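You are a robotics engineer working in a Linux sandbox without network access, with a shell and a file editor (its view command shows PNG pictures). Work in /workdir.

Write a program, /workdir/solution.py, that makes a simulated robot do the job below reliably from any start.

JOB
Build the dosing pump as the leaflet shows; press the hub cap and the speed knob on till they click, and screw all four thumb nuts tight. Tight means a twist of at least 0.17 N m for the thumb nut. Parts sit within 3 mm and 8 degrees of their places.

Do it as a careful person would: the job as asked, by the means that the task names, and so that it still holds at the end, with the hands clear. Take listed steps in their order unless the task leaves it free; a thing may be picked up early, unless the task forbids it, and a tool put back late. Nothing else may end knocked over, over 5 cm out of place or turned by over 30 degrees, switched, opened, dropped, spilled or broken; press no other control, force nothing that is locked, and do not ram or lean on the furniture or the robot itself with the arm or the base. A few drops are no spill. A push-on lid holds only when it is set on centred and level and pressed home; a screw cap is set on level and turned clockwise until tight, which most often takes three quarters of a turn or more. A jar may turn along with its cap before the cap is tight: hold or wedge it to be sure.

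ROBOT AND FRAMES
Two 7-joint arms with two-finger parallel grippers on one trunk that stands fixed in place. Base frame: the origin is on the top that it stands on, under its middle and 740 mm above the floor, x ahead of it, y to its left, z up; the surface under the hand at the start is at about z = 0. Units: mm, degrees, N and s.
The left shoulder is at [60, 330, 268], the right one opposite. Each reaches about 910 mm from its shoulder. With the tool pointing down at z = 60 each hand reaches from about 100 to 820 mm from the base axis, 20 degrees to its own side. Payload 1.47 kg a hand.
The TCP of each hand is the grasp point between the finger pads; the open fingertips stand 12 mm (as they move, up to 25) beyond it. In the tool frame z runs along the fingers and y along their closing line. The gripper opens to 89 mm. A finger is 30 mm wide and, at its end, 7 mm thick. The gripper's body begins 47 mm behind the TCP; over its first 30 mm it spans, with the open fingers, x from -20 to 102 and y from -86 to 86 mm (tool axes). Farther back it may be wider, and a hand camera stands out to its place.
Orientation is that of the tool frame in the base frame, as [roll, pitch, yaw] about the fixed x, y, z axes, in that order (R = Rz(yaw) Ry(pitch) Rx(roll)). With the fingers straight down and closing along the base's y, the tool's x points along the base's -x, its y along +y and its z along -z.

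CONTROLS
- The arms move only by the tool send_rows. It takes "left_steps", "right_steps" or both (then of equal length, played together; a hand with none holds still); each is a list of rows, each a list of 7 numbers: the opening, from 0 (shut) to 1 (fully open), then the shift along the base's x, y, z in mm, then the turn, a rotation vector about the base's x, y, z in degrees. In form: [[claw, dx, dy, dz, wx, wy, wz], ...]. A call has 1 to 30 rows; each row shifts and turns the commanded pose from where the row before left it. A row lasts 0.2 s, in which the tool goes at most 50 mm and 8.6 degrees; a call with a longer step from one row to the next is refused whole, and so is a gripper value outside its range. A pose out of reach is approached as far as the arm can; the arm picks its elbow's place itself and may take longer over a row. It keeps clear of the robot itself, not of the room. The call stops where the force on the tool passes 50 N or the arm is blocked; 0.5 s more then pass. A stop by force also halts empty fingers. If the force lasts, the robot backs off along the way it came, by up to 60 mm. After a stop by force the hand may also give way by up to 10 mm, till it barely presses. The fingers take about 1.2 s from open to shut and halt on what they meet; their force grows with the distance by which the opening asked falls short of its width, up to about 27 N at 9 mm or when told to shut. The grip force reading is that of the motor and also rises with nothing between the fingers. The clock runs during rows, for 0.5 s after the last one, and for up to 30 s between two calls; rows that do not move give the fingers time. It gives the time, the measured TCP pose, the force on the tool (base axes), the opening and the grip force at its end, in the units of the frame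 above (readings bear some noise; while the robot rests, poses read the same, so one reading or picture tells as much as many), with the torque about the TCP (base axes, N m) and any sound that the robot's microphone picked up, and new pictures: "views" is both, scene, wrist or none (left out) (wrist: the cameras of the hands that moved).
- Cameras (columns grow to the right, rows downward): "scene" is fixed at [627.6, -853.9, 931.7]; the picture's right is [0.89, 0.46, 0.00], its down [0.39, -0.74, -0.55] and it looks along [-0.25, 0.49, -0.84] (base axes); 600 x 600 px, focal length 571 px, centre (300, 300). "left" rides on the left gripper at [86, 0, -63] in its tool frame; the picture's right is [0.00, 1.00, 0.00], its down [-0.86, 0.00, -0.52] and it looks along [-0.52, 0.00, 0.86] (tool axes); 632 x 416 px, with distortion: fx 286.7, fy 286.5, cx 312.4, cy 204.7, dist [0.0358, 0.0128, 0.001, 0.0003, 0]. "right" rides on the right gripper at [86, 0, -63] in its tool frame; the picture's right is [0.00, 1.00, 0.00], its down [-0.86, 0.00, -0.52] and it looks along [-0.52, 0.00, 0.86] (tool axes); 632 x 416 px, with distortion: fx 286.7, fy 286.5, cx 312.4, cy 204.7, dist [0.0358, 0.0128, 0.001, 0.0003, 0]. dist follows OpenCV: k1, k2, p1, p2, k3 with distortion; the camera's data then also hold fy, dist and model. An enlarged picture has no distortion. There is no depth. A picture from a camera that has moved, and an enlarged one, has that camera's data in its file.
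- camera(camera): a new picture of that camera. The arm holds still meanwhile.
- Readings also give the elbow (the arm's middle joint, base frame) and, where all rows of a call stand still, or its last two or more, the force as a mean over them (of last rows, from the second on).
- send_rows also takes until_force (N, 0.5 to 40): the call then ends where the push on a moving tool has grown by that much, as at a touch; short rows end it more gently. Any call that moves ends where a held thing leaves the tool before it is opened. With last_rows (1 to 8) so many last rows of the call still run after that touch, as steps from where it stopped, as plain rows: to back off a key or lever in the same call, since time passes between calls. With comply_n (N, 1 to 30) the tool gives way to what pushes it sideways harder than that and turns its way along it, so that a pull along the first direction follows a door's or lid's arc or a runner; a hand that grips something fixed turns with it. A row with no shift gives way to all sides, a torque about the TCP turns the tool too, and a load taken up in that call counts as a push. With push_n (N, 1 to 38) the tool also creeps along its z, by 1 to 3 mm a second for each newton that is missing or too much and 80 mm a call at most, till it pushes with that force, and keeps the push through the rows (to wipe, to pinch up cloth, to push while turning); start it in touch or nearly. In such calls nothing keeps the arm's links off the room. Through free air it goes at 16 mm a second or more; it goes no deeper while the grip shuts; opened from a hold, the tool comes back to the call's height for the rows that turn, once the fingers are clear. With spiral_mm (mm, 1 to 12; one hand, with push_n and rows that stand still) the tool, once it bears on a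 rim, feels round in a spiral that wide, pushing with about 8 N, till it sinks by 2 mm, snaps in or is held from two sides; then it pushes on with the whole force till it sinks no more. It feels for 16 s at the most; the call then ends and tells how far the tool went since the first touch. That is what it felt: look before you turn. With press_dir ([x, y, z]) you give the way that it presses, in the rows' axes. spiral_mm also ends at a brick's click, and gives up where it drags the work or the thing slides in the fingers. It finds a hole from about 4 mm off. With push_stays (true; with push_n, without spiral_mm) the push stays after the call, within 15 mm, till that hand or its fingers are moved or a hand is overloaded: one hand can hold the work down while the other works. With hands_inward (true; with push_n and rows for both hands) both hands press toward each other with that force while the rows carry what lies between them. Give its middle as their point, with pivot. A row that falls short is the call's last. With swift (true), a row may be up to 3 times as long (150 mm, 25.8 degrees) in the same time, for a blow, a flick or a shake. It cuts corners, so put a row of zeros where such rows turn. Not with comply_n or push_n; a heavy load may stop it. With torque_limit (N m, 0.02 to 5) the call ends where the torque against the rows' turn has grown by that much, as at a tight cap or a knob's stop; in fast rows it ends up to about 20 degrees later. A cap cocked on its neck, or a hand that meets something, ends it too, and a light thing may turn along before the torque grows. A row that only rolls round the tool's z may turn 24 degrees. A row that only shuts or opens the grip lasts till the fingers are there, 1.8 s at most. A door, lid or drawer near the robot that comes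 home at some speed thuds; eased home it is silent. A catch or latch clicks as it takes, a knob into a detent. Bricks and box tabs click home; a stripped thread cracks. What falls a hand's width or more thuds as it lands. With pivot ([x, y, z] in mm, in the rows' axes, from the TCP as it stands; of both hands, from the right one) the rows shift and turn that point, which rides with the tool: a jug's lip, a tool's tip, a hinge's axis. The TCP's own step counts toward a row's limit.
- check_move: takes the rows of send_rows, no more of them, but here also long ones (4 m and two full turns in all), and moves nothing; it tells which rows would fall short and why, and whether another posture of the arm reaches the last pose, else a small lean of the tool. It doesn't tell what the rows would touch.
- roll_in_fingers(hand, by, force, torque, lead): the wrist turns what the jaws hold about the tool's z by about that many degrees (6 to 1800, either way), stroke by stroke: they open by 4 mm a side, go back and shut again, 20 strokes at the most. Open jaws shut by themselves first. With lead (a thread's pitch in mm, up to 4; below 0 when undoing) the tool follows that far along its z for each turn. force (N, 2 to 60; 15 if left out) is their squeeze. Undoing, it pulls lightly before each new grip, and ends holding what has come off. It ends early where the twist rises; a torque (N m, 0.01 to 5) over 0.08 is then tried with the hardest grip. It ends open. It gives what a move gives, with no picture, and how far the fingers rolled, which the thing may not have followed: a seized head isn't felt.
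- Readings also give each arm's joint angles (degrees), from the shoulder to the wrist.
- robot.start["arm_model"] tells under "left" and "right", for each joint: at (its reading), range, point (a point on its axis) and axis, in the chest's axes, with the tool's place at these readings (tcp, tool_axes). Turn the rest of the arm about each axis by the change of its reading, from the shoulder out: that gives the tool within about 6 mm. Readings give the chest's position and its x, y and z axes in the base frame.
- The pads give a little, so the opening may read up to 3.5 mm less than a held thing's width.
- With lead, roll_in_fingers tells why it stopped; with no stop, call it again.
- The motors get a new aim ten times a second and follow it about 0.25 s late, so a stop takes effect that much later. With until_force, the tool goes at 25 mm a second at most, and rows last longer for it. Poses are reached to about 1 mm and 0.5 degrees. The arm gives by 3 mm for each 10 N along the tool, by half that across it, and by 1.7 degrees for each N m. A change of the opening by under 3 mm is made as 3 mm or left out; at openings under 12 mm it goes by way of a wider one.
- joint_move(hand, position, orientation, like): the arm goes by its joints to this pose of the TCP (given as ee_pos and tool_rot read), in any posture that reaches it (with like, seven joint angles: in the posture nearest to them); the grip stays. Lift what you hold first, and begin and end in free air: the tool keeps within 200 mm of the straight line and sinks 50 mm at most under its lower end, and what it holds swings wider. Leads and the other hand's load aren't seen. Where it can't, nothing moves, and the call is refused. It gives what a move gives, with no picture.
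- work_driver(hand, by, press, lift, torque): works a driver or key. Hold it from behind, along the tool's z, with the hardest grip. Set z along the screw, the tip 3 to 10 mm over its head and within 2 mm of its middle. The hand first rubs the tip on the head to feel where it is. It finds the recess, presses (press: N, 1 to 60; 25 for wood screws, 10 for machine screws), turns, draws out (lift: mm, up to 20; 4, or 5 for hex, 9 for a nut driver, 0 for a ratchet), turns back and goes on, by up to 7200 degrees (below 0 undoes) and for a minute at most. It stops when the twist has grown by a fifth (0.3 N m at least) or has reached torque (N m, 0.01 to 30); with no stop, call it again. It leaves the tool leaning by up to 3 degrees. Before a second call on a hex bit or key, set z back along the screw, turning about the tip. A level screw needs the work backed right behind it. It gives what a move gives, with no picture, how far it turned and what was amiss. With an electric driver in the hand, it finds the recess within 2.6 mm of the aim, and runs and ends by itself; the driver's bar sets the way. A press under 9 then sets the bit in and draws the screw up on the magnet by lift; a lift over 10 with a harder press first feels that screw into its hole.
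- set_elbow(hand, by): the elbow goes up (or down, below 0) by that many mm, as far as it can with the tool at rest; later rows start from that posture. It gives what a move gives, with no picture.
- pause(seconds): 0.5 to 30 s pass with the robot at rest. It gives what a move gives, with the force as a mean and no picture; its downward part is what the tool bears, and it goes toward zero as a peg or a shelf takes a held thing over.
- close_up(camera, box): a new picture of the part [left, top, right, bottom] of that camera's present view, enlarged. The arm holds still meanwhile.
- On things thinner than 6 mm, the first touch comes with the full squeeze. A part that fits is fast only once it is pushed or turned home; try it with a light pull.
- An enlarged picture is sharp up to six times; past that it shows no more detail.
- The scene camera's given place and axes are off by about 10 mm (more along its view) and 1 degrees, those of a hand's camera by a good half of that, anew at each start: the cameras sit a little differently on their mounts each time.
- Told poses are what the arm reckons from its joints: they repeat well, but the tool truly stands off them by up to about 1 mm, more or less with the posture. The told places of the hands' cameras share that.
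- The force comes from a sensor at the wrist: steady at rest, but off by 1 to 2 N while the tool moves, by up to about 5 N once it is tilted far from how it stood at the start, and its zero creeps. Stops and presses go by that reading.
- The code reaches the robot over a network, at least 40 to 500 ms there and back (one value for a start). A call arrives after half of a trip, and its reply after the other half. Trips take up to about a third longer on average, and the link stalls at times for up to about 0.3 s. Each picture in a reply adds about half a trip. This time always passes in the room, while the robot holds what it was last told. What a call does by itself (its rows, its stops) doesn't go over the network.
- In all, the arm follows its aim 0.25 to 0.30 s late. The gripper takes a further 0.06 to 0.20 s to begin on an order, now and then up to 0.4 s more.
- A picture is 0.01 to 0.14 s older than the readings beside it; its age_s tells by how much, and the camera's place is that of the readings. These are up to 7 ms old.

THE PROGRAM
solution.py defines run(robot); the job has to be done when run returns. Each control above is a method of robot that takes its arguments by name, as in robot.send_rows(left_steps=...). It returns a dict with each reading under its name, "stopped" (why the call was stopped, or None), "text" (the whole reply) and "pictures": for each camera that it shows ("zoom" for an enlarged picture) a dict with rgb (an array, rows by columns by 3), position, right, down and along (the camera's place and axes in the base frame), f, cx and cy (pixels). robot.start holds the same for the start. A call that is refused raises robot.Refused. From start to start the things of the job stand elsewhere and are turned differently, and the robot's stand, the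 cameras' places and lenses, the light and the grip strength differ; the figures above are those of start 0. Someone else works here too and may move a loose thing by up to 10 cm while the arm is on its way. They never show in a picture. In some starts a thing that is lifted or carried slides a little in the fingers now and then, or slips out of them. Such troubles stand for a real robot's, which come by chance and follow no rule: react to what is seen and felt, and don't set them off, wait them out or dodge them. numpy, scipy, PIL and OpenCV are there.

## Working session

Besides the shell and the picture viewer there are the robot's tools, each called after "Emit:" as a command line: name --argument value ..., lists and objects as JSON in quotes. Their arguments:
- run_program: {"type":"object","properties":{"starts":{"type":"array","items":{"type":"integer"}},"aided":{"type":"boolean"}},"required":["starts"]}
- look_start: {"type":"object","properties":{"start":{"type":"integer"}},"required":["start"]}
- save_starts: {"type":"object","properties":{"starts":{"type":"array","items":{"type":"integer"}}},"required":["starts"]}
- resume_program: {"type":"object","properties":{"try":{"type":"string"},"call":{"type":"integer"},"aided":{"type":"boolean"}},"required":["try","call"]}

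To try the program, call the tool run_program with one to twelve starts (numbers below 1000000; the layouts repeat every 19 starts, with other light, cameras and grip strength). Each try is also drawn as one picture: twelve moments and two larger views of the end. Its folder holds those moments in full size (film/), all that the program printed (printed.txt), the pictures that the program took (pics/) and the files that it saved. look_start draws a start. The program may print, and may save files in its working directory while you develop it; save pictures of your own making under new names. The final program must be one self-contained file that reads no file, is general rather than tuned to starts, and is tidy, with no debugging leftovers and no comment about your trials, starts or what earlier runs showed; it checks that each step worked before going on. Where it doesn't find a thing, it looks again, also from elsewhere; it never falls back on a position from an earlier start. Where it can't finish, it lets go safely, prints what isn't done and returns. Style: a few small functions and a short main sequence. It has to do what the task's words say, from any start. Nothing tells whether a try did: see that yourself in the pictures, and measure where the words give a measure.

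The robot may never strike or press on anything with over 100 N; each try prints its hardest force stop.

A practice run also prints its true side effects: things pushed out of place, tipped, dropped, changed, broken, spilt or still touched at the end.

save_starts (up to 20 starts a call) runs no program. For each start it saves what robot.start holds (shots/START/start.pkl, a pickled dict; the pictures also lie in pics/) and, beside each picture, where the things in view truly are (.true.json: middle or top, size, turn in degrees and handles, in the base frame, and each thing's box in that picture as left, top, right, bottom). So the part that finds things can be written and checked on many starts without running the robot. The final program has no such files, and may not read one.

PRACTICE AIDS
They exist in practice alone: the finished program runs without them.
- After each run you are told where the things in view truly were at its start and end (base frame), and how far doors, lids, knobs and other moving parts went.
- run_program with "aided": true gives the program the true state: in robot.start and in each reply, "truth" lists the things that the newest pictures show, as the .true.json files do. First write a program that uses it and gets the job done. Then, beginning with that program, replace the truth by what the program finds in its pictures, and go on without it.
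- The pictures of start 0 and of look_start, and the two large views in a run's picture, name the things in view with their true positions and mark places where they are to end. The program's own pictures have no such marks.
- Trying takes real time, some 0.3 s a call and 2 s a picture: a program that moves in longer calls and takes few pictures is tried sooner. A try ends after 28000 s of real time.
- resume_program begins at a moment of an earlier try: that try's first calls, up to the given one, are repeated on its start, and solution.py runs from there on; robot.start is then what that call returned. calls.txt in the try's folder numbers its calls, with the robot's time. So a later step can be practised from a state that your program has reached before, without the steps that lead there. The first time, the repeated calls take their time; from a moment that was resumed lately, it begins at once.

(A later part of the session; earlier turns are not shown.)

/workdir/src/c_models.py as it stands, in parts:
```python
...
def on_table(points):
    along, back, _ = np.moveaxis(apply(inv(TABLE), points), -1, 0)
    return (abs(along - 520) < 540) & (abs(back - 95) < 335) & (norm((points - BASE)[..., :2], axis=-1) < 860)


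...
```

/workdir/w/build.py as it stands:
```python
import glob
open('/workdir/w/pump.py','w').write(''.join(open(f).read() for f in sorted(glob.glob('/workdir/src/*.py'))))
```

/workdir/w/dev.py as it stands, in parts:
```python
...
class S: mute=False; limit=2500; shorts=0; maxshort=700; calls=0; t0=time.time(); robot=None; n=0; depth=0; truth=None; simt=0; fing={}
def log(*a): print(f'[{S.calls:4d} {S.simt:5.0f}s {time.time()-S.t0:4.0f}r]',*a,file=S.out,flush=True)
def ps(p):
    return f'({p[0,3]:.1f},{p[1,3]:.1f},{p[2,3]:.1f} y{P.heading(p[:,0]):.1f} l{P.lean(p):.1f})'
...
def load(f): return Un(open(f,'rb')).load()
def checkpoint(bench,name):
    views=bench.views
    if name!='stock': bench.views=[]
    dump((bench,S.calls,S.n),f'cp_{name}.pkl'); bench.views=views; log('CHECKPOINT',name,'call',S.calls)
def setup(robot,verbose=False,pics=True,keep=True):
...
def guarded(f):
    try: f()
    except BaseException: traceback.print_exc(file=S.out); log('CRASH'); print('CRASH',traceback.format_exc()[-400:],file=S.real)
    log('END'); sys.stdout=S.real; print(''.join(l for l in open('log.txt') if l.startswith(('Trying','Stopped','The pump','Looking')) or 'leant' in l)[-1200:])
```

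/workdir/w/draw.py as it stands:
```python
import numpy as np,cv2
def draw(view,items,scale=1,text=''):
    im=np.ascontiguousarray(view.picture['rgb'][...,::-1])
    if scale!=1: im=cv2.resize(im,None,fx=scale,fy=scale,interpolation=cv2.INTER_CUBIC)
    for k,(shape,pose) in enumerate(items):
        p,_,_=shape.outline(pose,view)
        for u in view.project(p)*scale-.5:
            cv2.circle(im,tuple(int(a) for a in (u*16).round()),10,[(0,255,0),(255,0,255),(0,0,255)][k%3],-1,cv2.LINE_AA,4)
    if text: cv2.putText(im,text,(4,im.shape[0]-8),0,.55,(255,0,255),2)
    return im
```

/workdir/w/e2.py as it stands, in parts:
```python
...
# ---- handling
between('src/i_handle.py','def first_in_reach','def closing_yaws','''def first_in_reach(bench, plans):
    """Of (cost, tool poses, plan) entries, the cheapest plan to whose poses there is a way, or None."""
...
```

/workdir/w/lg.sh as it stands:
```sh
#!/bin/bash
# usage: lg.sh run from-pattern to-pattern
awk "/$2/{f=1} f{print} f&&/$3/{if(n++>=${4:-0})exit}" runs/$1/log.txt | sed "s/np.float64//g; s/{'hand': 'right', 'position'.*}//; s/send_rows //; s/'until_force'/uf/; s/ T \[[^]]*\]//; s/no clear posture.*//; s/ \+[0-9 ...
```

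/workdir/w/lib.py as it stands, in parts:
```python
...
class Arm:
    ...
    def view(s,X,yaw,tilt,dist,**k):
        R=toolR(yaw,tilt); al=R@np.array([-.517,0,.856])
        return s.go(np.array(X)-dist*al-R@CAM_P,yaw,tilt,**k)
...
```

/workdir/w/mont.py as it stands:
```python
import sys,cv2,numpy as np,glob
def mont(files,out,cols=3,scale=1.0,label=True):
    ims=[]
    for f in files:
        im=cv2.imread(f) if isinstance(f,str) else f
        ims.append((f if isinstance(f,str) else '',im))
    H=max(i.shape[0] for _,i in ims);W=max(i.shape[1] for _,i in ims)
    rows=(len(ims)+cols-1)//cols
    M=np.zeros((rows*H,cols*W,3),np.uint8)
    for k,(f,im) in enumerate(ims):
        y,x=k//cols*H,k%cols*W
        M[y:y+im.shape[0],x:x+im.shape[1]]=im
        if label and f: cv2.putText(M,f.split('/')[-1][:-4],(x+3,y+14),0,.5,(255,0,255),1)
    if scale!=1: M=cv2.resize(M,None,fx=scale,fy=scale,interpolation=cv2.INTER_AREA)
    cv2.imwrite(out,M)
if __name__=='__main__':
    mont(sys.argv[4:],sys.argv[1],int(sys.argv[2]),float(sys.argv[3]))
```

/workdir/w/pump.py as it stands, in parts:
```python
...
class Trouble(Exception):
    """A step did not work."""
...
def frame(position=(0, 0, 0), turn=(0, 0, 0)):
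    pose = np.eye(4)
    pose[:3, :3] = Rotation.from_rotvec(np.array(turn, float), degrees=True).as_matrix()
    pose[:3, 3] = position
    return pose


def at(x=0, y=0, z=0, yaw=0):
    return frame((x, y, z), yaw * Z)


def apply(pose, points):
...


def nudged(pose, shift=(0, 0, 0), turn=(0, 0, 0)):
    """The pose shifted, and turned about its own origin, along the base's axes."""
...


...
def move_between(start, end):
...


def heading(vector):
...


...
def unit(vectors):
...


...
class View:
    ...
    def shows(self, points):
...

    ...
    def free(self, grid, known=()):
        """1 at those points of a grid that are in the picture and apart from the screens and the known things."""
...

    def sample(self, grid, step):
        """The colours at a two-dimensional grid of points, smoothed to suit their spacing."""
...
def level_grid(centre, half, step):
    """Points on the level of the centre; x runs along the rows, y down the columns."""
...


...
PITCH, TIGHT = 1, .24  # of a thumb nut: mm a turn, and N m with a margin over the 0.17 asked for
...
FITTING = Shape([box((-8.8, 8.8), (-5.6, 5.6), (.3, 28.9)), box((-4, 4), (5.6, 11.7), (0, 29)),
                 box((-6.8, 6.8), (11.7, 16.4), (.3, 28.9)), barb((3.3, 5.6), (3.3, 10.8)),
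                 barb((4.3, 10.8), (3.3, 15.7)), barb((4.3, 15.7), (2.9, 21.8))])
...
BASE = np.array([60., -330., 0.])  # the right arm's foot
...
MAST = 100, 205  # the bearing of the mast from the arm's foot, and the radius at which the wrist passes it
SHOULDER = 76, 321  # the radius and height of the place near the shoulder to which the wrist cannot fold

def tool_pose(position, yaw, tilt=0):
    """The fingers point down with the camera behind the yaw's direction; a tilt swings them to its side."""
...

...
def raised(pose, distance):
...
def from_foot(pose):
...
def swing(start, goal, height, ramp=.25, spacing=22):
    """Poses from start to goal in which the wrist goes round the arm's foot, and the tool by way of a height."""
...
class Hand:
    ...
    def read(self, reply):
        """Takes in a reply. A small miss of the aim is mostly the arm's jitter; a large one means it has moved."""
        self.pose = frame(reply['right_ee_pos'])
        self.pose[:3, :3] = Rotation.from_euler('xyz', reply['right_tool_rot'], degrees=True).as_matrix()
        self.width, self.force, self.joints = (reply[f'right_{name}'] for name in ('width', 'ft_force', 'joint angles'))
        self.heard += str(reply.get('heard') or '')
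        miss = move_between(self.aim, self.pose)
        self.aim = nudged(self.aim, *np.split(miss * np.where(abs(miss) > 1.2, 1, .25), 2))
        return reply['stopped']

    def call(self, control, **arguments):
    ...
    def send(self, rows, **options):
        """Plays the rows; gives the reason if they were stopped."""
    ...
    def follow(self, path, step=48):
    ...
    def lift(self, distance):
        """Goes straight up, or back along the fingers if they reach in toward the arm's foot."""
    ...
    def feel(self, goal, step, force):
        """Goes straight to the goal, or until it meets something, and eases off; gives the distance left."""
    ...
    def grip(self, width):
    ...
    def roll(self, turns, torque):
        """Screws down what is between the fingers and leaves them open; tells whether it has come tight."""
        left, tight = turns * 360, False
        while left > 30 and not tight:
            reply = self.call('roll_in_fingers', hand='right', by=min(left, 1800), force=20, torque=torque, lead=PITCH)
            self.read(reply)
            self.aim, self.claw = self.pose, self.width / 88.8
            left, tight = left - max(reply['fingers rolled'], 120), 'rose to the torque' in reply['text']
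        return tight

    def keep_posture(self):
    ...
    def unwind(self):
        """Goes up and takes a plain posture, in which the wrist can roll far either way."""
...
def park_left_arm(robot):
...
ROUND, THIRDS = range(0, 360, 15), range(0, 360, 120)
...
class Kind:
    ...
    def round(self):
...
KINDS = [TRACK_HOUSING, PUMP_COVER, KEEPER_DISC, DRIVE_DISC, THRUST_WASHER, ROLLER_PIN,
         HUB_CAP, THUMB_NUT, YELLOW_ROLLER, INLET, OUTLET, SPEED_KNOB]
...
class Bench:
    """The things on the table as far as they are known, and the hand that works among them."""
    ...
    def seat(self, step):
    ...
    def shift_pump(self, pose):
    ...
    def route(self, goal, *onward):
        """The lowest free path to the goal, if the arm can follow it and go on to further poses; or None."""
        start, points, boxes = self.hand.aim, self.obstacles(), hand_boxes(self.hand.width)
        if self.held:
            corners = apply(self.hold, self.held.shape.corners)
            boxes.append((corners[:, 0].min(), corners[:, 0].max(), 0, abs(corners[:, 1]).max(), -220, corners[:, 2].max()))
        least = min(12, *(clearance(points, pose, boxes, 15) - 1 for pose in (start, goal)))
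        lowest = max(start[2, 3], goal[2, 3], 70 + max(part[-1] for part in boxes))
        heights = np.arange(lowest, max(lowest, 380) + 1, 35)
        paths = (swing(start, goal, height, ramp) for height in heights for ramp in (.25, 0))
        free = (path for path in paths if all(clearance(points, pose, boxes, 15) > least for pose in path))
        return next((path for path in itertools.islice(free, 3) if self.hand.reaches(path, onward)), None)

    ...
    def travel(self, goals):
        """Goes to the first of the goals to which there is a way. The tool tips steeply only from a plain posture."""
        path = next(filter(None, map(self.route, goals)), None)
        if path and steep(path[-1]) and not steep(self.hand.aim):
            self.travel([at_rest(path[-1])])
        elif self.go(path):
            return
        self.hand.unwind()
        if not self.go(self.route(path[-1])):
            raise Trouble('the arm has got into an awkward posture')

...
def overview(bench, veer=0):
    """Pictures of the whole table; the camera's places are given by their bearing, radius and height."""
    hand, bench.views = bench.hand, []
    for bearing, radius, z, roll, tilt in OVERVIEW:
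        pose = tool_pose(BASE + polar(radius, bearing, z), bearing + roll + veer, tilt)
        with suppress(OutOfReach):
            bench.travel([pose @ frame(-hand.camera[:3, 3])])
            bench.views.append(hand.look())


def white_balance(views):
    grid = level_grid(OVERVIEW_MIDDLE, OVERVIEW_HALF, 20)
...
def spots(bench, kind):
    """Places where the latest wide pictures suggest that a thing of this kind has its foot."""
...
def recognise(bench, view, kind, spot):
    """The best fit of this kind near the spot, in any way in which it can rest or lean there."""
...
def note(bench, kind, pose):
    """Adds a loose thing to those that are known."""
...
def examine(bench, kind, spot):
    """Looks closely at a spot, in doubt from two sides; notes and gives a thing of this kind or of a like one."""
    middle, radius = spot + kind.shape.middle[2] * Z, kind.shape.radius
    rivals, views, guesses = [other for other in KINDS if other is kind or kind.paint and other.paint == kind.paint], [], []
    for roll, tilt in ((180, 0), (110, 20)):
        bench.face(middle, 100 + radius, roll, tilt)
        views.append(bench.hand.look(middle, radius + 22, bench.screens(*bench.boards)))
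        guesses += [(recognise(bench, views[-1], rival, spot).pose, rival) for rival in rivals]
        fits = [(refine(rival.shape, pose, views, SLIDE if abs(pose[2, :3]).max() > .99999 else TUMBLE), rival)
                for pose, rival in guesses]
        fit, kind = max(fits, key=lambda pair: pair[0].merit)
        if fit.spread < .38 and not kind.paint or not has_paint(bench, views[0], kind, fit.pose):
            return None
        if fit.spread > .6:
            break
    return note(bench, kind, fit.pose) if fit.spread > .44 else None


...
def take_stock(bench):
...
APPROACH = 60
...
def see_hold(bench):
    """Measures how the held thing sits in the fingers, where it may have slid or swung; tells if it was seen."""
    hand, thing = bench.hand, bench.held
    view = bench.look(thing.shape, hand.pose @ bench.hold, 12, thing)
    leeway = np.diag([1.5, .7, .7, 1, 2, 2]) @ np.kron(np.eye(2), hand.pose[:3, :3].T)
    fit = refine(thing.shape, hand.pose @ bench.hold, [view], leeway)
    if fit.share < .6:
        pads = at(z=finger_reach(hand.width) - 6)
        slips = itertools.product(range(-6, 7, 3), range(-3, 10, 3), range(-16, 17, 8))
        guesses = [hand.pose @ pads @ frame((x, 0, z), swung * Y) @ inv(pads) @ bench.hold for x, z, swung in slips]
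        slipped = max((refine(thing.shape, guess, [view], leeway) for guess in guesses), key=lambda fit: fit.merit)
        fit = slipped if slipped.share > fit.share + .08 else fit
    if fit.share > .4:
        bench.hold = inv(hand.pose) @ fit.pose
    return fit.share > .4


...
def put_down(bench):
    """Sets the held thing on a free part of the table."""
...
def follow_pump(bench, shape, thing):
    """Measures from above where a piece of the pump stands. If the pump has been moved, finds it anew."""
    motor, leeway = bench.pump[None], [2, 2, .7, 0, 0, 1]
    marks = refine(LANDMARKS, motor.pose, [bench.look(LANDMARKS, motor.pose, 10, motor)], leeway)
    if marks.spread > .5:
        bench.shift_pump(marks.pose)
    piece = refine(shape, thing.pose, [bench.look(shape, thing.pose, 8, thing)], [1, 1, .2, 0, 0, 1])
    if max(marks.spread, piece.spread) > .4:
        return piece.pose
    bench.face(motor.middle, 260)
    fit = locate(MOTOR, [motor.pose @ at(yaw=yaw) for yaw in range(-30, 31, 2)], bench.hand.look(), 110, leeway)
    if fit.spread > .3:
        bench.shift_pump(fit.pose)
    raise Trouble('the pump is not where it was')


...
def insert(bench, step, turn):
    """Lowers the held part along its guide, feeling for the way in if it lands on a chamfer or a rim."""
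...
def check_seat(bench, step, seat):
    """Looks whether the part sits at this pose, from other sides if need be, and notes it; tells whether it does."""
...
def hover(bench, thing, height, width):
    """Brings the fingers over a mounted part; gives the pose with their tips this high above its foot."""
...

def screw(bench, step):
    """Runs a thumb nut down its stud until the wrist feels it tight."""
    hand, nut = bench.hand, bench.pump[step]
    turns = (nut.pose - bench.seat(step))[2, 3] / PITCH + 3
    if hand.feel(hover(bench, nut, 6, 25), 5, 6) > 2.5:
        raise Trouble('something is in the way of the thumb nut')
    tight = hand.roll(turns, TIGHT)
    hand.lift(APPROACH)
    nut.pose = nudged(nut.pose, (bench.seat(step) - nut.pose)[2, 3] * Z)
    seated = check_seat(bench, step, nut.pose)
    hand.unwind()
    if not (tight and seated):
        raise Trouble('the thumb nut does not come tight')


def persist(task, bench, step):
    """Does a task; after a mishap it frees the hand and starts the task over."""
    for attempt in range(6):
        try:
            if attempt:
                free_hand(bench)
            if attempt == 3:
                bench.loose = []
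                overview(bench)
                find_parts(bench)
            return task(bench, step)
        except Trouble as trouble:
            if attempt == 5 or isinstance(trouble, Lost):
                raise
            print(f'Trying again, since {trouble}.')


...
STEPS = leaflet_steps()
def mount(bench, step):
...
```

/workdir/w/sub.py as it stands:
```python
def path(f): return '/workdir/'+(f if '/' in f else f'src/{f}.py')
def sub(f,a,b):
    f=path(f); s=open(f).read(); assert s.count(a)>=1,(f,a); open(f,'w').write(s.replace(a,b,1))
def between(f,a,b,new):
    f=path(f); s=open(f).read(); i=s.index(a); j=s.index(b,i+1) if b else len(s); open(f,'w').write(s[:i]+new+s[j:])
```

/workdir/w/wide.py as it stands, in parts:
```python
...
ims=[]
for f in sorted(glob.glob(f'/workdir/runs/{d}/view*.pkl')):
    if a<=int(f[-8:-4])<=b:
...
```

```bash
cd /workdir; W=260 w/lg.sh 040_start137 "CHECKPOINT placed" "Traceback"; W=230 w/lg.sh 040_start128 "STEP 13" "Traceback" | grep -v "check:"
```

```text
[ 141   246s] CHECKPOINT placed call 141
[ 145   250s]   travel -> (182.0,-347.6,189.9 roll233 tilt-0.2 wr125) [ 11. -88. -13. 172. -13.  96. -35.]
[ 146   250s]   fit#74 LANDMARKS (236.9,-357.5,-0.2 y35.0 l0.0) d=[-0.31 -0.1  -0.26] t=[ 0.    0.   -0.04] share=0.71 spread=0.68 len=127
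[ 147   250s]   fit#75 NUT (181.4,-347.5,129.1 y35.0 l0.2) d=[ 0.07 -0.08 -0.01] t=[0.   0.   0.02] share=0.83 spread=0.81 len=188
[ 147   250s] CHECKPOINT hover call 147
[ 147   250s] (181.4,-347.4,160.4 roll233 tilt-0.0 wr123)
[ 148   253s]   n=7 {} [ 181.6 -347.8  190.2] w 29.2 F [0.5 0.2 0.1] OOR: row 7 (row 7: the arm would meet the robot's body; short by 0.0 mm and 8.0 degrees)
[ 149   255s]   n=2 {} [ 181.5 -347.7  190.3] w 29.2 F [ 0.3 -0.1  0.2] OOR: row 2 (row 2: the arm would meet the robot's body; short by 0.0 mm and 3.0 degrees)
[ 150   256s]   n=6 {uf: 6} [ 181.4 -347.5  189.4] w 29.2 F [ 0.7 -0.3  0.5] OOR: row 1 (row 1: the arm would meet the robot's body; short by 4.0 mm and 0.0 degrees)
[ 150   256s]   feel left 29.0 off goal [-4.89  0.42 36.54] [ 0.19 -0.12  3.16]
[ 150   256s] 180 (181.4,-347.5,189.4 roll184 tilt0.1 wr122) [-20.2, -87.8, 7.7, 173.0, 8.0, 94.7, -14.3]
[ 151   258s]   roll_in_fingers n=0 {'hand': 'right', 'by': 400, 'force': 20, 'torque': 0.24, 'lead': 1} [ 181.5 -347.5  189.4] w 0.0 F [ 0.7 -0.2  0.4] J [-20. -88.   8. 173.   8.  95. -14.] fingers rolled: 0.0 | strokes: 0 | stopped: the jaws are shut, and h
Traceback (most recent call last):
[  96   174s] === STEP 13
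[  99   175s] direct cover (633.8,-477.2,21.1 y47.4 l0.0) ('pick', '(633.8,-477.2,53.2 roll197 tilt-0.0 wr592)', 'turn', 180)
[ 102   180s]   travel -> (634.4,-477.0,114.3 roll197 tilt-0.1 wr594) [-14.  30.   0.  95.   0.  55. -17.]
[ 103   180s]   fit#64 COVER (633.4,-477.7,21.1 y137.4 l0.0) d=[-0.4  -0.44  0.  ] t=[0. 0. 0.] share=0.72 spread=0.71 len=749
[ 105   184s]   n=7 {uf: 6} [ 634.3 -478.2   53.7] w 28.8 F [ 0.   0.3 -0.6] head pan, tilt: [-24.9, 59.9]
[ 105   184s]   feel left 1.1 off goal [ 0.88 -0.52  0.51] [ 0.1  -0.1  -0.06]
[ 107   188s] taken w 22.0 hold [-0.47  0.   32.77] nominal [ 0.   -0.   32.06]
[ 109   194s]   travel -> (300.6,-287.7,216.2 roll167 tilt-0.1 wr245) [ -2. -48.  10. 157.   8.  71.   5.]
[ 110   194s]   fit#65 LANDMARKS (300.9,-287.3,0.9 y-48.1 l0.0) d=[-0.01 -0.16  0.01] t=[ 0.    0.   -0.11] share=0.81 spread=0.79 len=196
[ 111   194s]   fit#66 LANDMARKS (300.9,-287.3,0.9 y-48.1 l0.0) d=[-0.02 -0.   -0.01] t=[0.   0.   0.01] share=0.82 spread=0.80 len=196
[ 112   194s]   fit#67 COVER (307.0,-288.7,174.5 y131.9 l1.7) d=[ 1.2  -0.63  0.05] t=[-0.03  1.6  -0.16] share=0.35 spread=0.35 len=684
[ 112   194s] hold [-0.47  0.   32.77] axis [ -0.    0.  -57.3] w 21.6
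Trying again, since the cover has shifted in the fingers.
[ 117   203s]   joint_move n=0  [ 473.3 -256.2  339.8] w 21.6 F [-0.1  0.  -1.1] J [  9. -11.   1. 111.   0.  81.   0.] head pan, tilt: [-24.9, 59.9]
[ 120   206s]   n=30 {} [ 445.6 -418.4  339.6] w 0.0 F [-0.1  0.4 -0.2] head pan, tilt: [-24.9, 59.9] | heard: thud | stopped in row 12 (right hand): the held thing left the tool; the commanded pose is now the measured one
Trying again, since the part has slipped out of the fingers.
[ 125   212s]   joint_move n=0  [ 469.2 -424.7  339.8] w 5.9 F [ 0.  -0.1 -0.6] J [-12. -11.  -1. 111.   0.  81.  -0.] head pan, tilt: [-24.9, 59.9]
[ 127   214s]   travel -> (445.9,-418.3,179.9 roll180 tilt-0.1 wr396) [-12. -11.  -1. 137.   0.  54.   0.]
[ 128   214s]   fit#68 COVER (427.0,-428.0,1.1 y62.6 l0.0) d=[-18.83  -9.64   0.  ] t=[ 0.   0.  62.6] share=0.78 spread=0.77 len=725
[ 128   214s]   fit#69 COVER (427.0,-428.0,1.1 y62.6 l0.0) d=[0. 0. 0.] t=[ 0.  0. -0.] share=0.78 spread=0.77 len=725
[ 128   214s] noted cover (427.0,-428.0,1.1 y62.6 l0.0)
[ 128   214s] examine cover [ 445.8  -418.4     1.13] -> ('cover', array([ 426.97, -428.04,   11.1 ]), '(427.0,-428.0,1.1 y62.6 l0.0)')
[ 131   216s] direct cover (427.0,-428.0,1.1 y62.6 l0.0) ('pick', '(427.0,-428.0,33.2 roll123 tilt-0.0 wr380)', 'turn', 180)
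[ 134   221s]   travel -> (427.6,-428.4,92.9 roll122 tilt-0.3 wr382) [-18.  -3.   3. 146.   0.  38.  57.]
[ 135   221s]   fit#70 COVER (426.7,-428.7,1.1 y62.5 l0.0) d=[-0.27 -0.66  0.  ] t=[ 0.    0.   -0.14] share=0.66 spread=0.66 len=749
[ 137   224s]   n=7 {uf: 6} [ 427.1 -428.8   33.2] w 27.9 F [-0.4  0.  -0.2] head pan, tilt: [-24.9, 59.9]
[ 137   224s]   feel left 0.4 off goal [ 0.4  -0.1   0.04] [ 0.1   0.03 -0.05]
[ 139   227s] taken w 22.0 hold [-0.22  0.   32.2 ] nominal [ 0.   -0.   32.06]
[ 141   231s]   travel -> (300.9,-287.5,216.4 roll167 tilt0.2 wr244) [  4. -48.   5. 157.   4.  70.  10.]
[ 142   231s]   fit#71 LANDMARKS (300.9,-287.3,0.9 y-48.1 l0.0) d=[ 0.02  0.03 -0.03] t=[ 0.    0.   -0.01] share=0.80 spread=0.78 len=186
[ 143   231s]   fit#72 LANDMARKS (300.8,-287.3,0.9 y-48.1 l0.0) d=[-0.1  -0.01 -0.01] t=[0.   0.   0.04] share=0.81 spread=0.79 len=184
[ 144   231s]   fit#73 COVER (301.4,-286.8,184.2 y131.6 l0.8) d=[ 0.47  0.68 -0.01] t=[-0.11 -0.54 -0.09] share=0.72 spread=0.71 len=639
[ 144   231s] hold [ 0.31 -0.69 32.21] axis [ -0.55  -0.08 -57.3 ] w 22.0
[ 144   231s] aim (300.7,-288.1,151.1 roll167 tilt-0.5 wr247)
[ 146   235s]   n=8 {uf: 6} [ 300.7 -287.9  167.3] w 22.0 F [ 0.  -0.1 -1. ] head pan, tilt: [-24.9, 59.9]
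[ 146   235s]   feel left 0.2 off goal [-0.05  0.16 16.19] [-0.06 -0.11 -0.  ]
[ 147   238s]   n=10 {uf: 6} [ 301.6 -287.9  151.3] w 22.0 F [-0.3 -0.2  0. ] head pan, tilt: [-24.9, 59.9] | stopped in row 10 TOUCH
[ 147   238s]   feel left 3.3 off goal [0.85 0.16 0.19] [-0.05 -0.18 -0.  ]
[ 150   241s]   fit#74 COVER (300.3,-286.6,118.9 y-48.0 l0.0) d=[-0.59  0.67  0.03] t=[-0.02  0.02  0.12] share=0.72 spread=0.72 len=590
[ 153   242s] direct thumb nut (719.3,-526.5,13.1 y0.3 l0.0) ('pick', '(719.3,-526.5,43.1 roll182 tilt-0.0 wr688)', 'turn', 240)
[ 157   249s]   travel -> (719.9,-525.8,102.3 roll182 tilt-0.1 wr689) [-14.  53.  -5.  58.   4.  69.  -3.]
[ 158   249s]   fit#75 NUT (719.0,-526.6,13.1 y165.3 l0.0) d=[-0.29 -0.09  0.  ] t=[0.   0.   0.06] share=0.84 spread=0.82 len=208
[ 160   253s]   n=6 {uf: 6} [ 718.4 -527.3   41.7] w 30.8 F [ 0.1 -0.3 -0.4] head pan, tilt: [-24.9, 59.9]
[ 160   253s]   feel left 1.7 off goal [-0.64 -0.73 -1.39] [ 0.26 -0.17 -0.12]
[ 162   256s] taken w 23.1 hold [ 0.37  0.   28.7 ] nominal [ 0.    0.   29.99]
[ 164   262s]   travel -> (357.1,-289.8,213.1 roll184 tilt-0.0 wr300) [  3. -34.   4. 150.   2.  64.  -7.]
[ 165   262s]   fit#76 LANDMARKS (300.7,-288.3,0.8 y-48.1 l0.0) d=[-0.23 -0.98 -0.15] t=[0.   0.   0.02] share=0.81 spread=0.79 len=244
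[ 166   262s]   fit#77 guide14 (300.8,-288.3,0.8 y-48.1 l0.0) d=[ 0.14  0.02 -0.  ] t=[0. 0. 0.] share=0.79 spread=0.69 len=43
[ 167   262s]   fit#78 NUT (357.6,-289.6,184.5 y-168.0 l0.4) d=[0.17 0.16 0.11] t=[-0.19  0.24 -0.02] share=0.84 spread=0.80 len=129
[ 167   262s] hold [ 0.53 -0.1  28.6 ] axis [  0.27  -0.13 -57.3 ] w 23.1
[ 167   262s] aim (356.7,-291.6,152.3 roll185 tilt0.3 wr298)
[ 169   266s]   n=9 {uf: 6} [ 356.3 -291.9  163.1] w 23.1 F [ 0.3 -0.1 -1.2] head pan, tilt: [-24.9, 59.9]
[ 169   266s]   feel left 0.6 off goal [-0.37 -0.28 10.75] [ 0.08 -0.16 -0.09]
[ 170   268s]   n=4 {uf: 6} [ 355.9 -292.2  158.8] w 23.1 F [-0.1 -0.5 -0.4] head pan, tilt: [-24.9, 59.9] | stopped in row 4 TOUCH
[ 170   268s]   feel left 3.3 off goal [-0.77 -0.58  6.45] [ 0.04 -0.02 -0.07]
[ 173   270s]   fit#79 NUT (357.2,-290.9,130.0 y-48.1 l0.2) d=[ 0.02  0.47 -0.04] t=[ 0.03 -0.22  0.04] share=0.86 spread=0.84 len=209
[ 177   273s]   travel -> (357.0,-290.7,190.7 roll188 tilt-0.2 wr301) [  4. -32.   4. 152.   2.  60. -10.]
[ 178   273s]   fit#80 LANDMARKS (300.7,-288.2,0.9 y-48.0 l0.0) d=[0.03 0.07 0.12] t=[0.   0.   0.13] share=0.82 spread=0.80 len=187
[ 179   273s]   fit#81 NUT (357.4,-291.1,130.2 y-47.9 l0.2) d=[ 0.25 -0.35  0.04] t=[-0.    0.    0.02] share=0.86 spread=0.84 len=193
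[ 180   275s]   n=6 {uf: 6} [ 357.2 -290.9  161. ] w 29.7 F [ 0.2  0.4 -0.6] head pan, tilt: [-24.9, 59.9]
[ 180   275s]   feel left 0.2 off goal [0.53 0.72 8.65] [-0.03  0.1   0.3 ]
[ 181   339s]   roll_in_fingers n=0 {'hand': 'right', 'by': 1800, 'force': 20, 'torque': 0.24, 'lead': 1} [ 358.3 -291.8  158.5] w 35.6 F [-0.4 -0.1 -0.9] J [-54. -52.  56. 153.  44.  70. 175.] head pan, tilt: [-24.9, 59.9] | fing
[ 182   418s]   roll_in_fingers n=0 {'hand': 'right', 'by': 1800, 'force': 20, 'torque': 0.24, 'lead': 1} [ 358.2 -291.3  155.2] w 35.6 F [ 0.1  0.1 -0.1] J [-42. -41.  48. 154.  34.  61. 131.] head pan, tilt: [-24.9, 59.9] | fing
[ 184   420s]   fit#82 NUT (357.4,-291.2,124.7 y-47.9 l0.2) d=[ 0.27 -0.57  0.85] t=[ 0.16  0.07 -0.01] share=0.70 spread=0.68 len=209
[ 187   428s]   joint_move n=0  [ 476.7 -277.7  339.6] w 35.6 F [-0.3 -0.3 -0.3] J [  3. -11.   4. 111.   0.  81.  -0.] head pan, tilt: [-24.9, 59.9]
[ 187   428s] CHECKPOINT tight call 187
[ 191   432s]   travel -> (357.6,-291.9,185.4 roll173 tilt-0.1 wr300) [  6. -32.   1. 153.   1.  59.   6.]
[ 192   432s]   fit#83 LANDMARKS (300.5,-288.1,1.0 y-47.9 l0.0) d=[-0.09  0.13  0.16] t=[0.   0.   0.09] share=0.85 spread=0.83 len=186
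[ 193   432s]   fit#84 NUT (357.8,-290.7,124.8 y-47.9 l0.2) d=[ 0.44  0.34 -0.09] t=[0. 0. 0.] share=0.82 spread=0.81 len=193
[ 194   434s]   n=6 {uf: 6} [ 357.4 -291.   156.1] w 30.4 F [-0.5 -0.2 -0.1] head pan, tilt: [-24.9, 59.9]
[ 194   434s]   feel left 0.4 off goal [0.73 0.62 3.75] [0.2 0.1 0.1]
[ 195   434s] {'name': 'thumb nut', 'centre': [559.0, -396.0, 8.0], 'size': [25.0, 25.0, 16.0], 'yaw': -69.0, 'tilt': 0, 'foot_top_z': [0.0, 16.0]}
[ 198   436s] TWIST 1.0 0.07 24.9 -69.0 [559.0, -396.0, 8.0]
[ 200   437s] TWIST 2.2 0.05 24.9 -69.0 [559.0, -396.0, 8.0]
Traceback (most recent call last):
```

```bash
cd /workdir; cat > w/t_a.py <<'E'
import sys; sys.path.insert(0,'/workdir/w')
from dev import *
import mont,glob
R='/workdir/runs/040_start128/'
ims=[cv2.resize(i,(600,600)) for i in [load(R+'view0112.pkl')[0].picture['rgb'][...,::-1]]+[cv2.imread(R+f'fit{n:03d}.jpg') for n in (67,73)]]
mont.mont(ims,'/workdir/w/m1.png',3)
E
python3 w/t_a.py; sed -n '108,121p' runs/040_start128/calls.txt | cut -c1-200
```

```text
108 188.1 s check_move
109 193.5 s send_rows
110 193.6 s close_up
111 193.8 s close_up
112 194.0 s close_up
113 197.9 s send_rows
114 198.9 s send_rows
115 200.3 s send_rows
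116 202.2 s send_rows
117 203.2 s joint_move
118 203.5 s check_move
119 203.6 s check_move
120 206.3 s send_rows
121 207.3 s send_rows
```

View /workdir/w/m1.png

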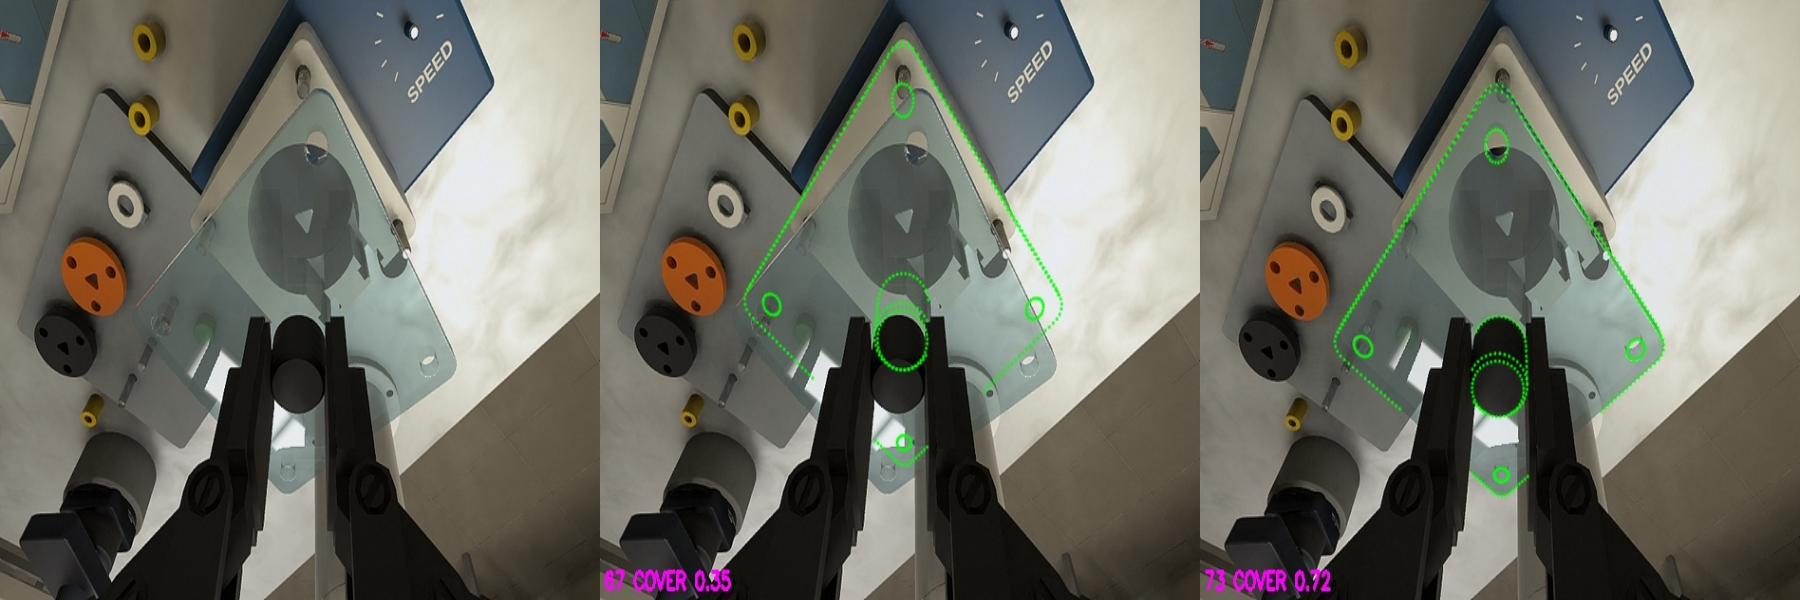

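```bash
cd /workdir; cat > solution.py <<'E'
import sys; sys.path.insert(0,'/workdir/w')
from dev import *
def run(robot):
    real=robot; robot=setup(robot,verbose=False)
    def main():
        b,S.calls,S.n=load('/workdir/runs/040_start137/cp_hover.pkl'); h=b.hand; h.read(robot.start)
        nut=b.pump[P.STEPS[16]]; c=nut.pose[:3,3]+31*P.Z; out=P.heading(c-P.BASE)
        for tilt in (0,-6,-12):
          for off in (0,8):
            res=''
            for roll in range(90,271,15):
                g=P.tool_pose(c-25*P.Z,out+roll,tilt)@P.at(off,0,-25)
                rows=h.rows([P.raised(g,30),g,P.raised(g,-6)],2000,170)
                t=real.check_move(right_steps=rows)['text']; res+=f' {roll}:'+('ok' if 'short' not in t else '--')
            log(tilt,off,res)
        log(t)
    guarded(main)
E
```

```text
(no output)
```

Emit:
resume_program --try "040_start137" --call 147

```text
start 137: the program ran to its end; ended at 266 s after 78 calls; force stops 0; side effects: none; picture: runs/041_start137/film.png
truly, at the start (base frame, mm): pump motor middle [261.0, -340.0, 69.0], turned 35.0 degrees; thrust washer middle [255.0, -122.0, 22.0], turned -46.0 degrees; drive disc middle [155.0, -17.0, 25.0], turned -46.0 degrees; roller pin middle [105.0, -65.0, 22.0], turned -46.0 degrees; roller middle [302.0, -15.0, 10.0], turned 16.0 degrees; roller pin middle [139.0, -101.0, 22.0], turned -46.0 degrees; roller middle [284.0, 26.0, 10.0], turned 76.0 degrees; roller pin middle [174.0, -138.0, 22.0], turned -46.0 degrees; roller middle [75.0, -216.0, 10.0], turned 63.0 degrees; keeper disc middle [207.0, -71.0, 24.0], turned -46.0 degrees; track housing middle [446.0, -232.0, 28.0], turned -38.0 degrees; inlet fitting middle [603.0, -547.0, 27.0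], turned -134.0 degrees; outlet fitting middle [735.0, -585.0, 15.0], turned -135.0 degrees; pump cover middle [653.0, -438.0, 30.0], turned -46.0 degrees; hub cap middle [398.0, -140.0, 7.0], turned 66.0 degrees; speed knob middle [138.0, -254.0, 9.0], turned 48.0 degrees
truly, at the end (base frame, mm): pump motor middle [261.0, -340.0, 69.0], turned 35.0 degrees; thrust washer middle [255.0, -122.0, 22.0], turned -46.0 degrees; drive disc middle [155.0, -17.0, 25.0], turned -46.0 degrees; roller pin middle [105.0, -65.0, 22.0], turned -46.0 degrees; roller middle [302.0, -15.0, 10.0], turned 16.0 degrees; roller pin middle [139.0, -101.0, 22.0], turned -46.0 degrees; roller middle [284.0, 26.0, 10.0], turned 76.0 degrees; roller pin middle [174.0, -138.0, 22.0], turned -46.0 degrees; roller middle [75.0, -216.0, 10.0], turned 63.0 degrees; keeper disc middle [207.0, -71.0, 24.0], turned -46.0 degrees; track housing middle [237.0, -357.0, 90.0], turned 35.0 degrees; outlet fitting middle [735.0, -585.0, 15.0], turned -135.0 degrees; pump cover middle [237.0, -357.0, 128.0], turned -55.0 degrees; hub cap middle [398.0, -140.0, 7.0], turned 66.0 degrees; speed knob middle [138.0, -254.0, 9.0], turned 48.0 degrees; thumb nut middle [502.0, -431.0, 8.0], turned -155.0 degrees
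```

```bash
cd /workdir; cut -c1-400 runs/041_start137/log.txt
```

```text
[ 147     0s    4r] 0 0  90:-- 105:-- 120:-- 135:-- 150:-- 165:-- 180:-- 195:ok 210:ok 225:ok 240:ok 255:-- 270:--
[ 147     0s    7r] 0 8  90:-- 105:-- 120:ok 135:ok 150:ok 165:ok 180:ok 195:ok 210:ok 225:ok 240:ok 255:-- 270:--
[ 147     0s   10r] -6 0  90:-- 105:-- 120:ok 135:ok 150:ok 165:ok 180:ok 195:ok 210:ok 225:ok 240:ok 255:-- 270:--
[ 147     0s   13r] -6 8  90:-- 105:-- 120:ok 135:ok 150:ok 165:ok 180:ok 195:ok 210:ok 225:ok 240:ok 255:-- 270:--
[ 147     0s   16r] -12 0  90:-- 105:-- 120:ok 135:ok 150:ok 165:ok 180:ok 195:ok 210:ok 225:ok 240:ok 255:-- 270:--
[ 147     0s   19r] -12 8  90:-- 105:ok 120:ok 135:ok 150:ok 165:ok 180:ok 195:ok 210:ok 225:ok 240:ok 255:ok 270:--
[ 147     0s   19r] right hand would fall short: row 2, 3 (row 2: the arm would meet the robot's body; short by 26.0 mm and 0.0 degrees; no clear posture reaches the last pose from here; it does with the tool turned by [2.0, 15.0, -3.0] degrees about the base axes)
[ 147     0s   19r] END
```

```bash
cd /workdir; cat > w/t_a.py <<'E'
import sys; sys.path.insert(0,'/workdir/w')
from dev import *
import mont,glob
ims=[]
for R in ('039_start142','039_start128'):
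    R='/workdir/runs/'+R+'/'
    vs=[load(f)[0] for f in sorted(glob.glob(R+'view*.pkl'))]
    vs=[v for v in vs if v.size[0]==632 and v.size[1]==416]
    g=P.apply(P.TABLE,P.level_grid(np.array([450,50,0.]),800,2))[150:-150]
    tot=0;w=1e-6
    for v in vs:
        wt=(v.free(g)*P.unit(v.eye-g)[...,2]**12)[...,None]; tot=tot+wt*v.sample(g,2); w=w+wt
    im=(tot/w)[...,::-1].astype(np.uint8).copy()
    m=P.on_table(g).astype(np.uint8); cs,_=cv2.findContours(m,0,1); cv2.drawContours(im,cs,-1,(0,255,0))
    im=im[::-1].copy()
    for k in range(-300,1201,100): cv2.putText(im,str(k),(int((k+350)/2)-10,12),0,.35,(0,0,255)); cv2.line(im,(int((k+350)/2),12),(int((k+350)/2),22),(0,0,255))
    for k in range(-400,551,50): r=int((550-k)/2); cv2.putText(im,str(k),(12,r+4),0,.35,(0,0,255)); cv2.line(im,(0,r),(10,r),(0,0,255))
    ims.append(im)
mont.mont(ims,'/workdir/w/m1.png',2)
E
python3 w/t_a.py
```

```text
(no output)
```

View /workdir/w/m1.png

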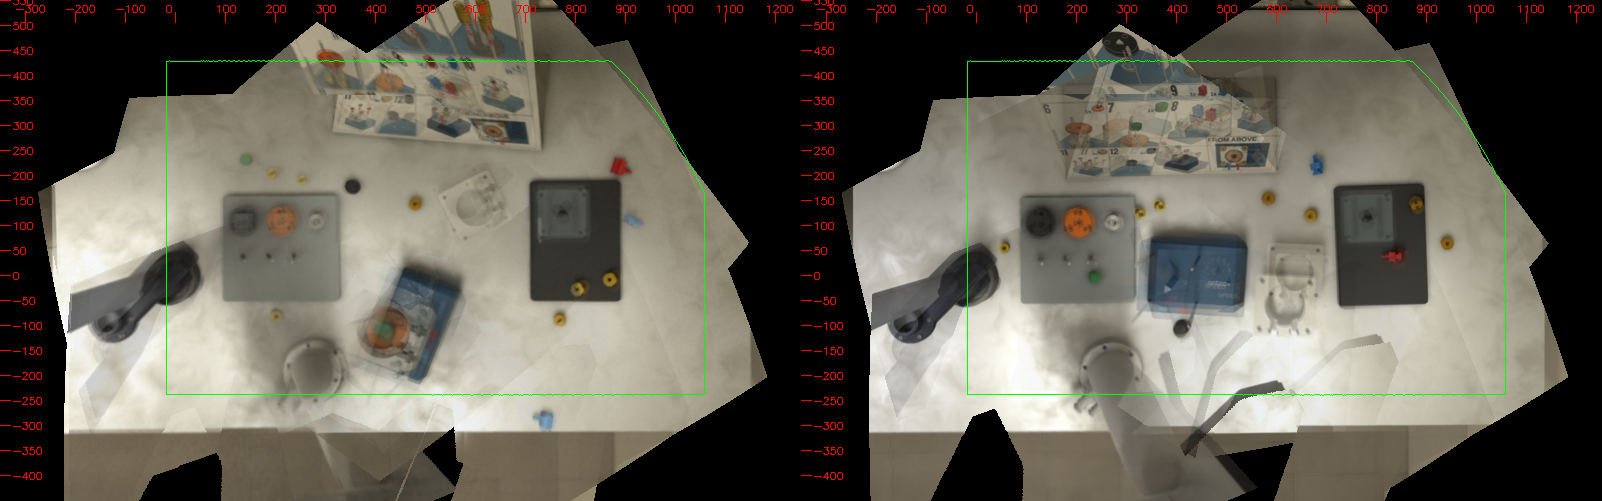

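```bash
cd /workdir; python3 - <<'E'
import sys; sys.path.insert(0,'w')
from sub import *
sub('c_models',"(abs(along - 520) < 540) & (abs(back - 95) < 335)","(abs(along - 545) < 565) & (abs(back - 65) < 365)")
# hidden fits
sub('h_find',"""        if fit.spread > .6:
            break
    return note(bench, kind, fit.pose) if fit.spread > .44 else None""","""        plain = any(view.shows(apply(fit.pose, np.vstack(kind.shape.skins))).mean() > .4 for view in views)
        if plain and fit.spread > .6:
            break
    return note(bench, kind, fit.pose) if plain and fit.spread > .44 else None""")
# low carry
between('g_bench',"        lowest = max(start[2, 3], goal[2, 3], 70","        free = (path","""        low, high = sorted((start[2, 3], goal[2, 3]))
        heights = np.arange(max(low if self.held else high, 70 + max(part[-1] for part in boxes)), max(high, 380) + 1, 35)
        paths = (swing(start, goal, height, ramp) for height in heights for ramp in ((.25, .5) if height < high else (.25, 0)))
""")
# spin in the fingers
between('i_handle',"        slips = itertools.product","        slipped = max(","""        spins = (0,) if thing.kind.turns is ROUND else (-8, 0, 8)
        slips = itertools.product(range(-6, 7, 3), range(-3, 10, 3), range(-16, 17, 8), spins)
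        guesses = [hand.pose @ pads @ frame((x, 0, z), (0, swung, spun)) @ inv(pads) @ bench.hold for x, z, swung, spun in slips]
""")
sub('i_handle',"""    hand.unwind()
    if bench.held:
        put_down(bench)""","""    with suppress(OutOfReach):
        if bench.held:
            put_down(bench)
    hand.unwind()
    if bench.held:
        put_down(bench)""")
sub('e_hand',"""        self.heard += str""","""        self.twist = reply['right_wrist_torque'][2]
        self.heard += str""")
sub('e_hand',"""        left, tight = turns * 360, False
        while left > 30 and not tight:
            reply = self.call('roll_in_fingers', hand='right', by=min(left, 1800), force=20, torque=torque, lead=PITCH)
            self.read(reply)
            self.aim, self.claw = self.pose, self.width / 88.8
            left, tight = left - max(reply['fingers rolled'], 120), 'rose to the torque' in reply['text']
        return tight
""","""        left = turns * 360
        while left > 30:
            reply = self.call('roll_in_fingers', hand='right', by=min(left, 1800), force=20, torque=torque, lead=PITCH)
            self.read(reply)
            self.aim, self.claw, left = self.pose, self.width / 88.8, left - reply['fingers rolled']
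            if 'rose to the torque' in reply['text'] or not reply['fingers rolled']:
                return 'rose to the torque' in reply['text']
        return False

    def wind(self, width, lowest, torque):
        \"\"\"Does the same in leaning strokes, for where the wrist has no room to roll upright.\"\"\"
        place, snug = self.pose[:3, 3], False
        for stroke in range(32):
            tcp = np.append(place[:2], max(place[2] - stroke * PITCH * STROKE / 360, lowest) + 2)
            start = tool_pose(tcp, heading(place - BASE) + 180 + STROKE / 2, -10)
            self.grip(width + 8)
            self.follow([start])
            self.grip(0 if snug else width - 6)
            for turned in np.arange(1, STROKE / 2, 1.5) if snug else ():
                self.send(self.rows([nudged(start, turn=-turned * Z)], 10, 8))
                if self.twist > torque:
                    self.grip(width + 8)
                    return True
            snug = not snug and self.send(self.rows([nudged(start, turn=-STROKE * Z)], 10, 8), torque_limit=torque / 2)
        self.grip(width + 8)
        return False
""")
sub('e_hand',"SHOULDER = ","STROKE = 110  # how far a leaning hand can turn close to the arm's foot\nSHOULDER = ")
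between('j_build',"def screw(","def persist(",'''def screw(bench, step):
    """Runs a thumb nut down its stud until the wrist feels it tight."""
    hand, nut = bench.hand, bench.pump[step]
    pose, left = hover(bench, nut, 6, 25), (nut.pose - bench.seat(step))[2, 3]
    if hand.feel(pose, 5, 6) > 2.5:
        raise Trouble('something is in the way of the thumb nut')
    tight = hand.roll(left / PITCH + 3, TIGHT) or hand.wind(25, pose[2, 3] - left, TIGHT)
    hand.lift(APPROACH)
    seated = check_seat(bench, step, raised(nut.pose, -left))
    hand.unwind()
    if not (tight and seated):
        raise Trouble('the thumb nut does not come tight')


''')
sub('j_build',"""    if fit.spread > .3:
        bench.shift_pump(fit.pose)""","""    if fit.spread > .3 and norm(move_between(motor.pose, fit.pose)) > 5:
        bench.shift_pump(fit.pose)""")
E
python3 w/build.py; cat > w/t_a.py <<'E'
import sys; sys.path.insert(0,'/workdir/w')
from dev import *
R='/workdir/runs/039_start142/'
b,_,_=load(R+'cp_11.pkl')
b.loose=[t for t in b.loose if t.kind is not P.INLET]
v=load(R+'view0466.pkl')[0]; v0=load(R+'view0463.pkl')[0]
f=P.recognise(b,v,P.INLET,np.array([238.2,-500.1,.48])); print(ps(f.pose),f.spread,[u.shows(P.apply(f.pose,np.vstack(P.FITTING.skins))).mean() for u in (v,v0)])
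import glob
b.views=[x for x in (load(f)[0] for f in sorted(glob.glob(R+'view044[0-2].pkl')+glob.glob(R+'view043[4-9].pkl'))) if x.size[0]==632]
print(len(b.views),[s.round() for s in P.spots(b,P.INLET)])
E
python3 w/t_a.py
```

```text
(229.4,-476.2,18.7 y116.2 l84.7) 0.6189964122065096 [np.float64(0.13220338983050847), np.float64(0.11694915254237288)]
2 [array([ 320., -721.,    0.]), array([ 310., -701.,    0.]), array([ 318., -743.,    0.]), array([ 342., -723.,    0.]), array([ 298., -723.,    0.]), array([ 316., -712.,    0.]), array([ 336., -722.,    0.]), array([ 194., -262.,   12.]), array([ 306., -692.,    0.]), array([ 470., -534.,   12.]), array([ 334., -699.,    0.]), array([ 306., -732.,    0.]), array([ 633., -371.,   12.]), array([ 163., -555.,    0.]), array([ 155., -534.,    0.]), array([ 211., -276.,    0.]), array([ 217., -508.,    0.]), array([ 230., -600.,    0.]), array([ 471., -586.,    0.]), array([ 294., -712.,    0.]), array([ 238., -500.,    0.]), array([ 215., -538.,    0.]), array([ 254., -521.,    0.]), array([ 136., -371.,    0.]), array([ 237., -561.,    0.]), array([ 336., -427.,   62.]), array([ 356., -417.,   62.]), array([ 308., -357.,   62.]), array([ 314., -379.,   62.]), array([ 324., -399.,   62.]), array([ 320., -443.,   62.]), array([ 222., -489.,   62.]), array([ 360., -395.,   62.]), array([ 306., -335.,   62.]), array([ 264., -473.,   62.]), array([ 314., -419.,   62.]), array([ 338., -405.,   62.]), array([ 219., -491.,   62.]), array([ 375., -422.,   62.]), array([ 314., -386.,   62.]), array([ 359., -397.,   62.]), array([ 316., -408.,   62.]), array([ 321., -365.,   62.])]
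```

```bash
cd /workdir; python3 - <<'E'
import sys; sys.path.insert(0,'w')
from sub import *
sub('e_hand',"or not reply['fingers rolled']:","or reply['fingers rolled'] < 20:")
E
python3 w/build.py; cat > solution.py <<'E'
import sys; sys.path.insert(0,'/workdir/w')
from dev import *
def run(robot):
    robot=setup(robot,verbose=False)
    def main():
        b=P.Bench(robot); h=b.hand; P.park_left_arm(robot)
        P.KINDS[:]=[P.TRACK_HOUSING,P.PUMP_COVER,P.THUMB_NUT,P.YELLOW_ROLLER]
        P.take_stock(b); checkpoint(b,'stock')
        for i in (10,13): log('=== STEP',i); P.mount(b,P.STEPS[i])
        def yaw(st):
            r=robot.camera(camera='right'); p=b.pump[st].middle
            return [(t['yaw'],t['centre']) for t in r['truth'] if t['name']=='thumb nut' and P.norm(np.array(t['centre'])-p)<20]
        sts=sorted(P.STEPS[14:18],key=lambda st:P.from_foot(b.seat(st)))
        st=sts[0]; log('=== near',P.from_foot(b.seat(st)))
        P.persist(P.place,b,st); checkpoint(b,'placed'); S.verbose=True
        P.persist(P.screw,b,st); checkpoint(b,'tight'); S.verbose=False
        for sign,lim in ((1,.17),(1,.21),(1,.26),(1,.32),(-1,.08),(-1,.13),(-1,.18),(-1,.24),(-1,.3)):
            pose=P.hover(b,b.pump[st],6,25); log('YAW',yaw(st))
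            start=P.raised(P.tool_pose(pose[:3,3],P.heading(pose[:3,3]-P.BASE)+200,-10),2)
            h.follow([P.raised(start,28)]); h.feel(start,5,6); h.grip(0); out=[h.twist]
            for k in range(24):
                h.send([[0,0,0,0,0,0,-sign*.8]]); out.append(h.twist)
                if sign*h.twist>=lim: break
            log('TWIST',sign*lim,out); h.grip(33); h.lift(50)
        P.hover(b,b.pump[st],6,25); log('YAW',yaw(st)); h.unwind()
    guarded(main)
E
```

```text
(no output)
```

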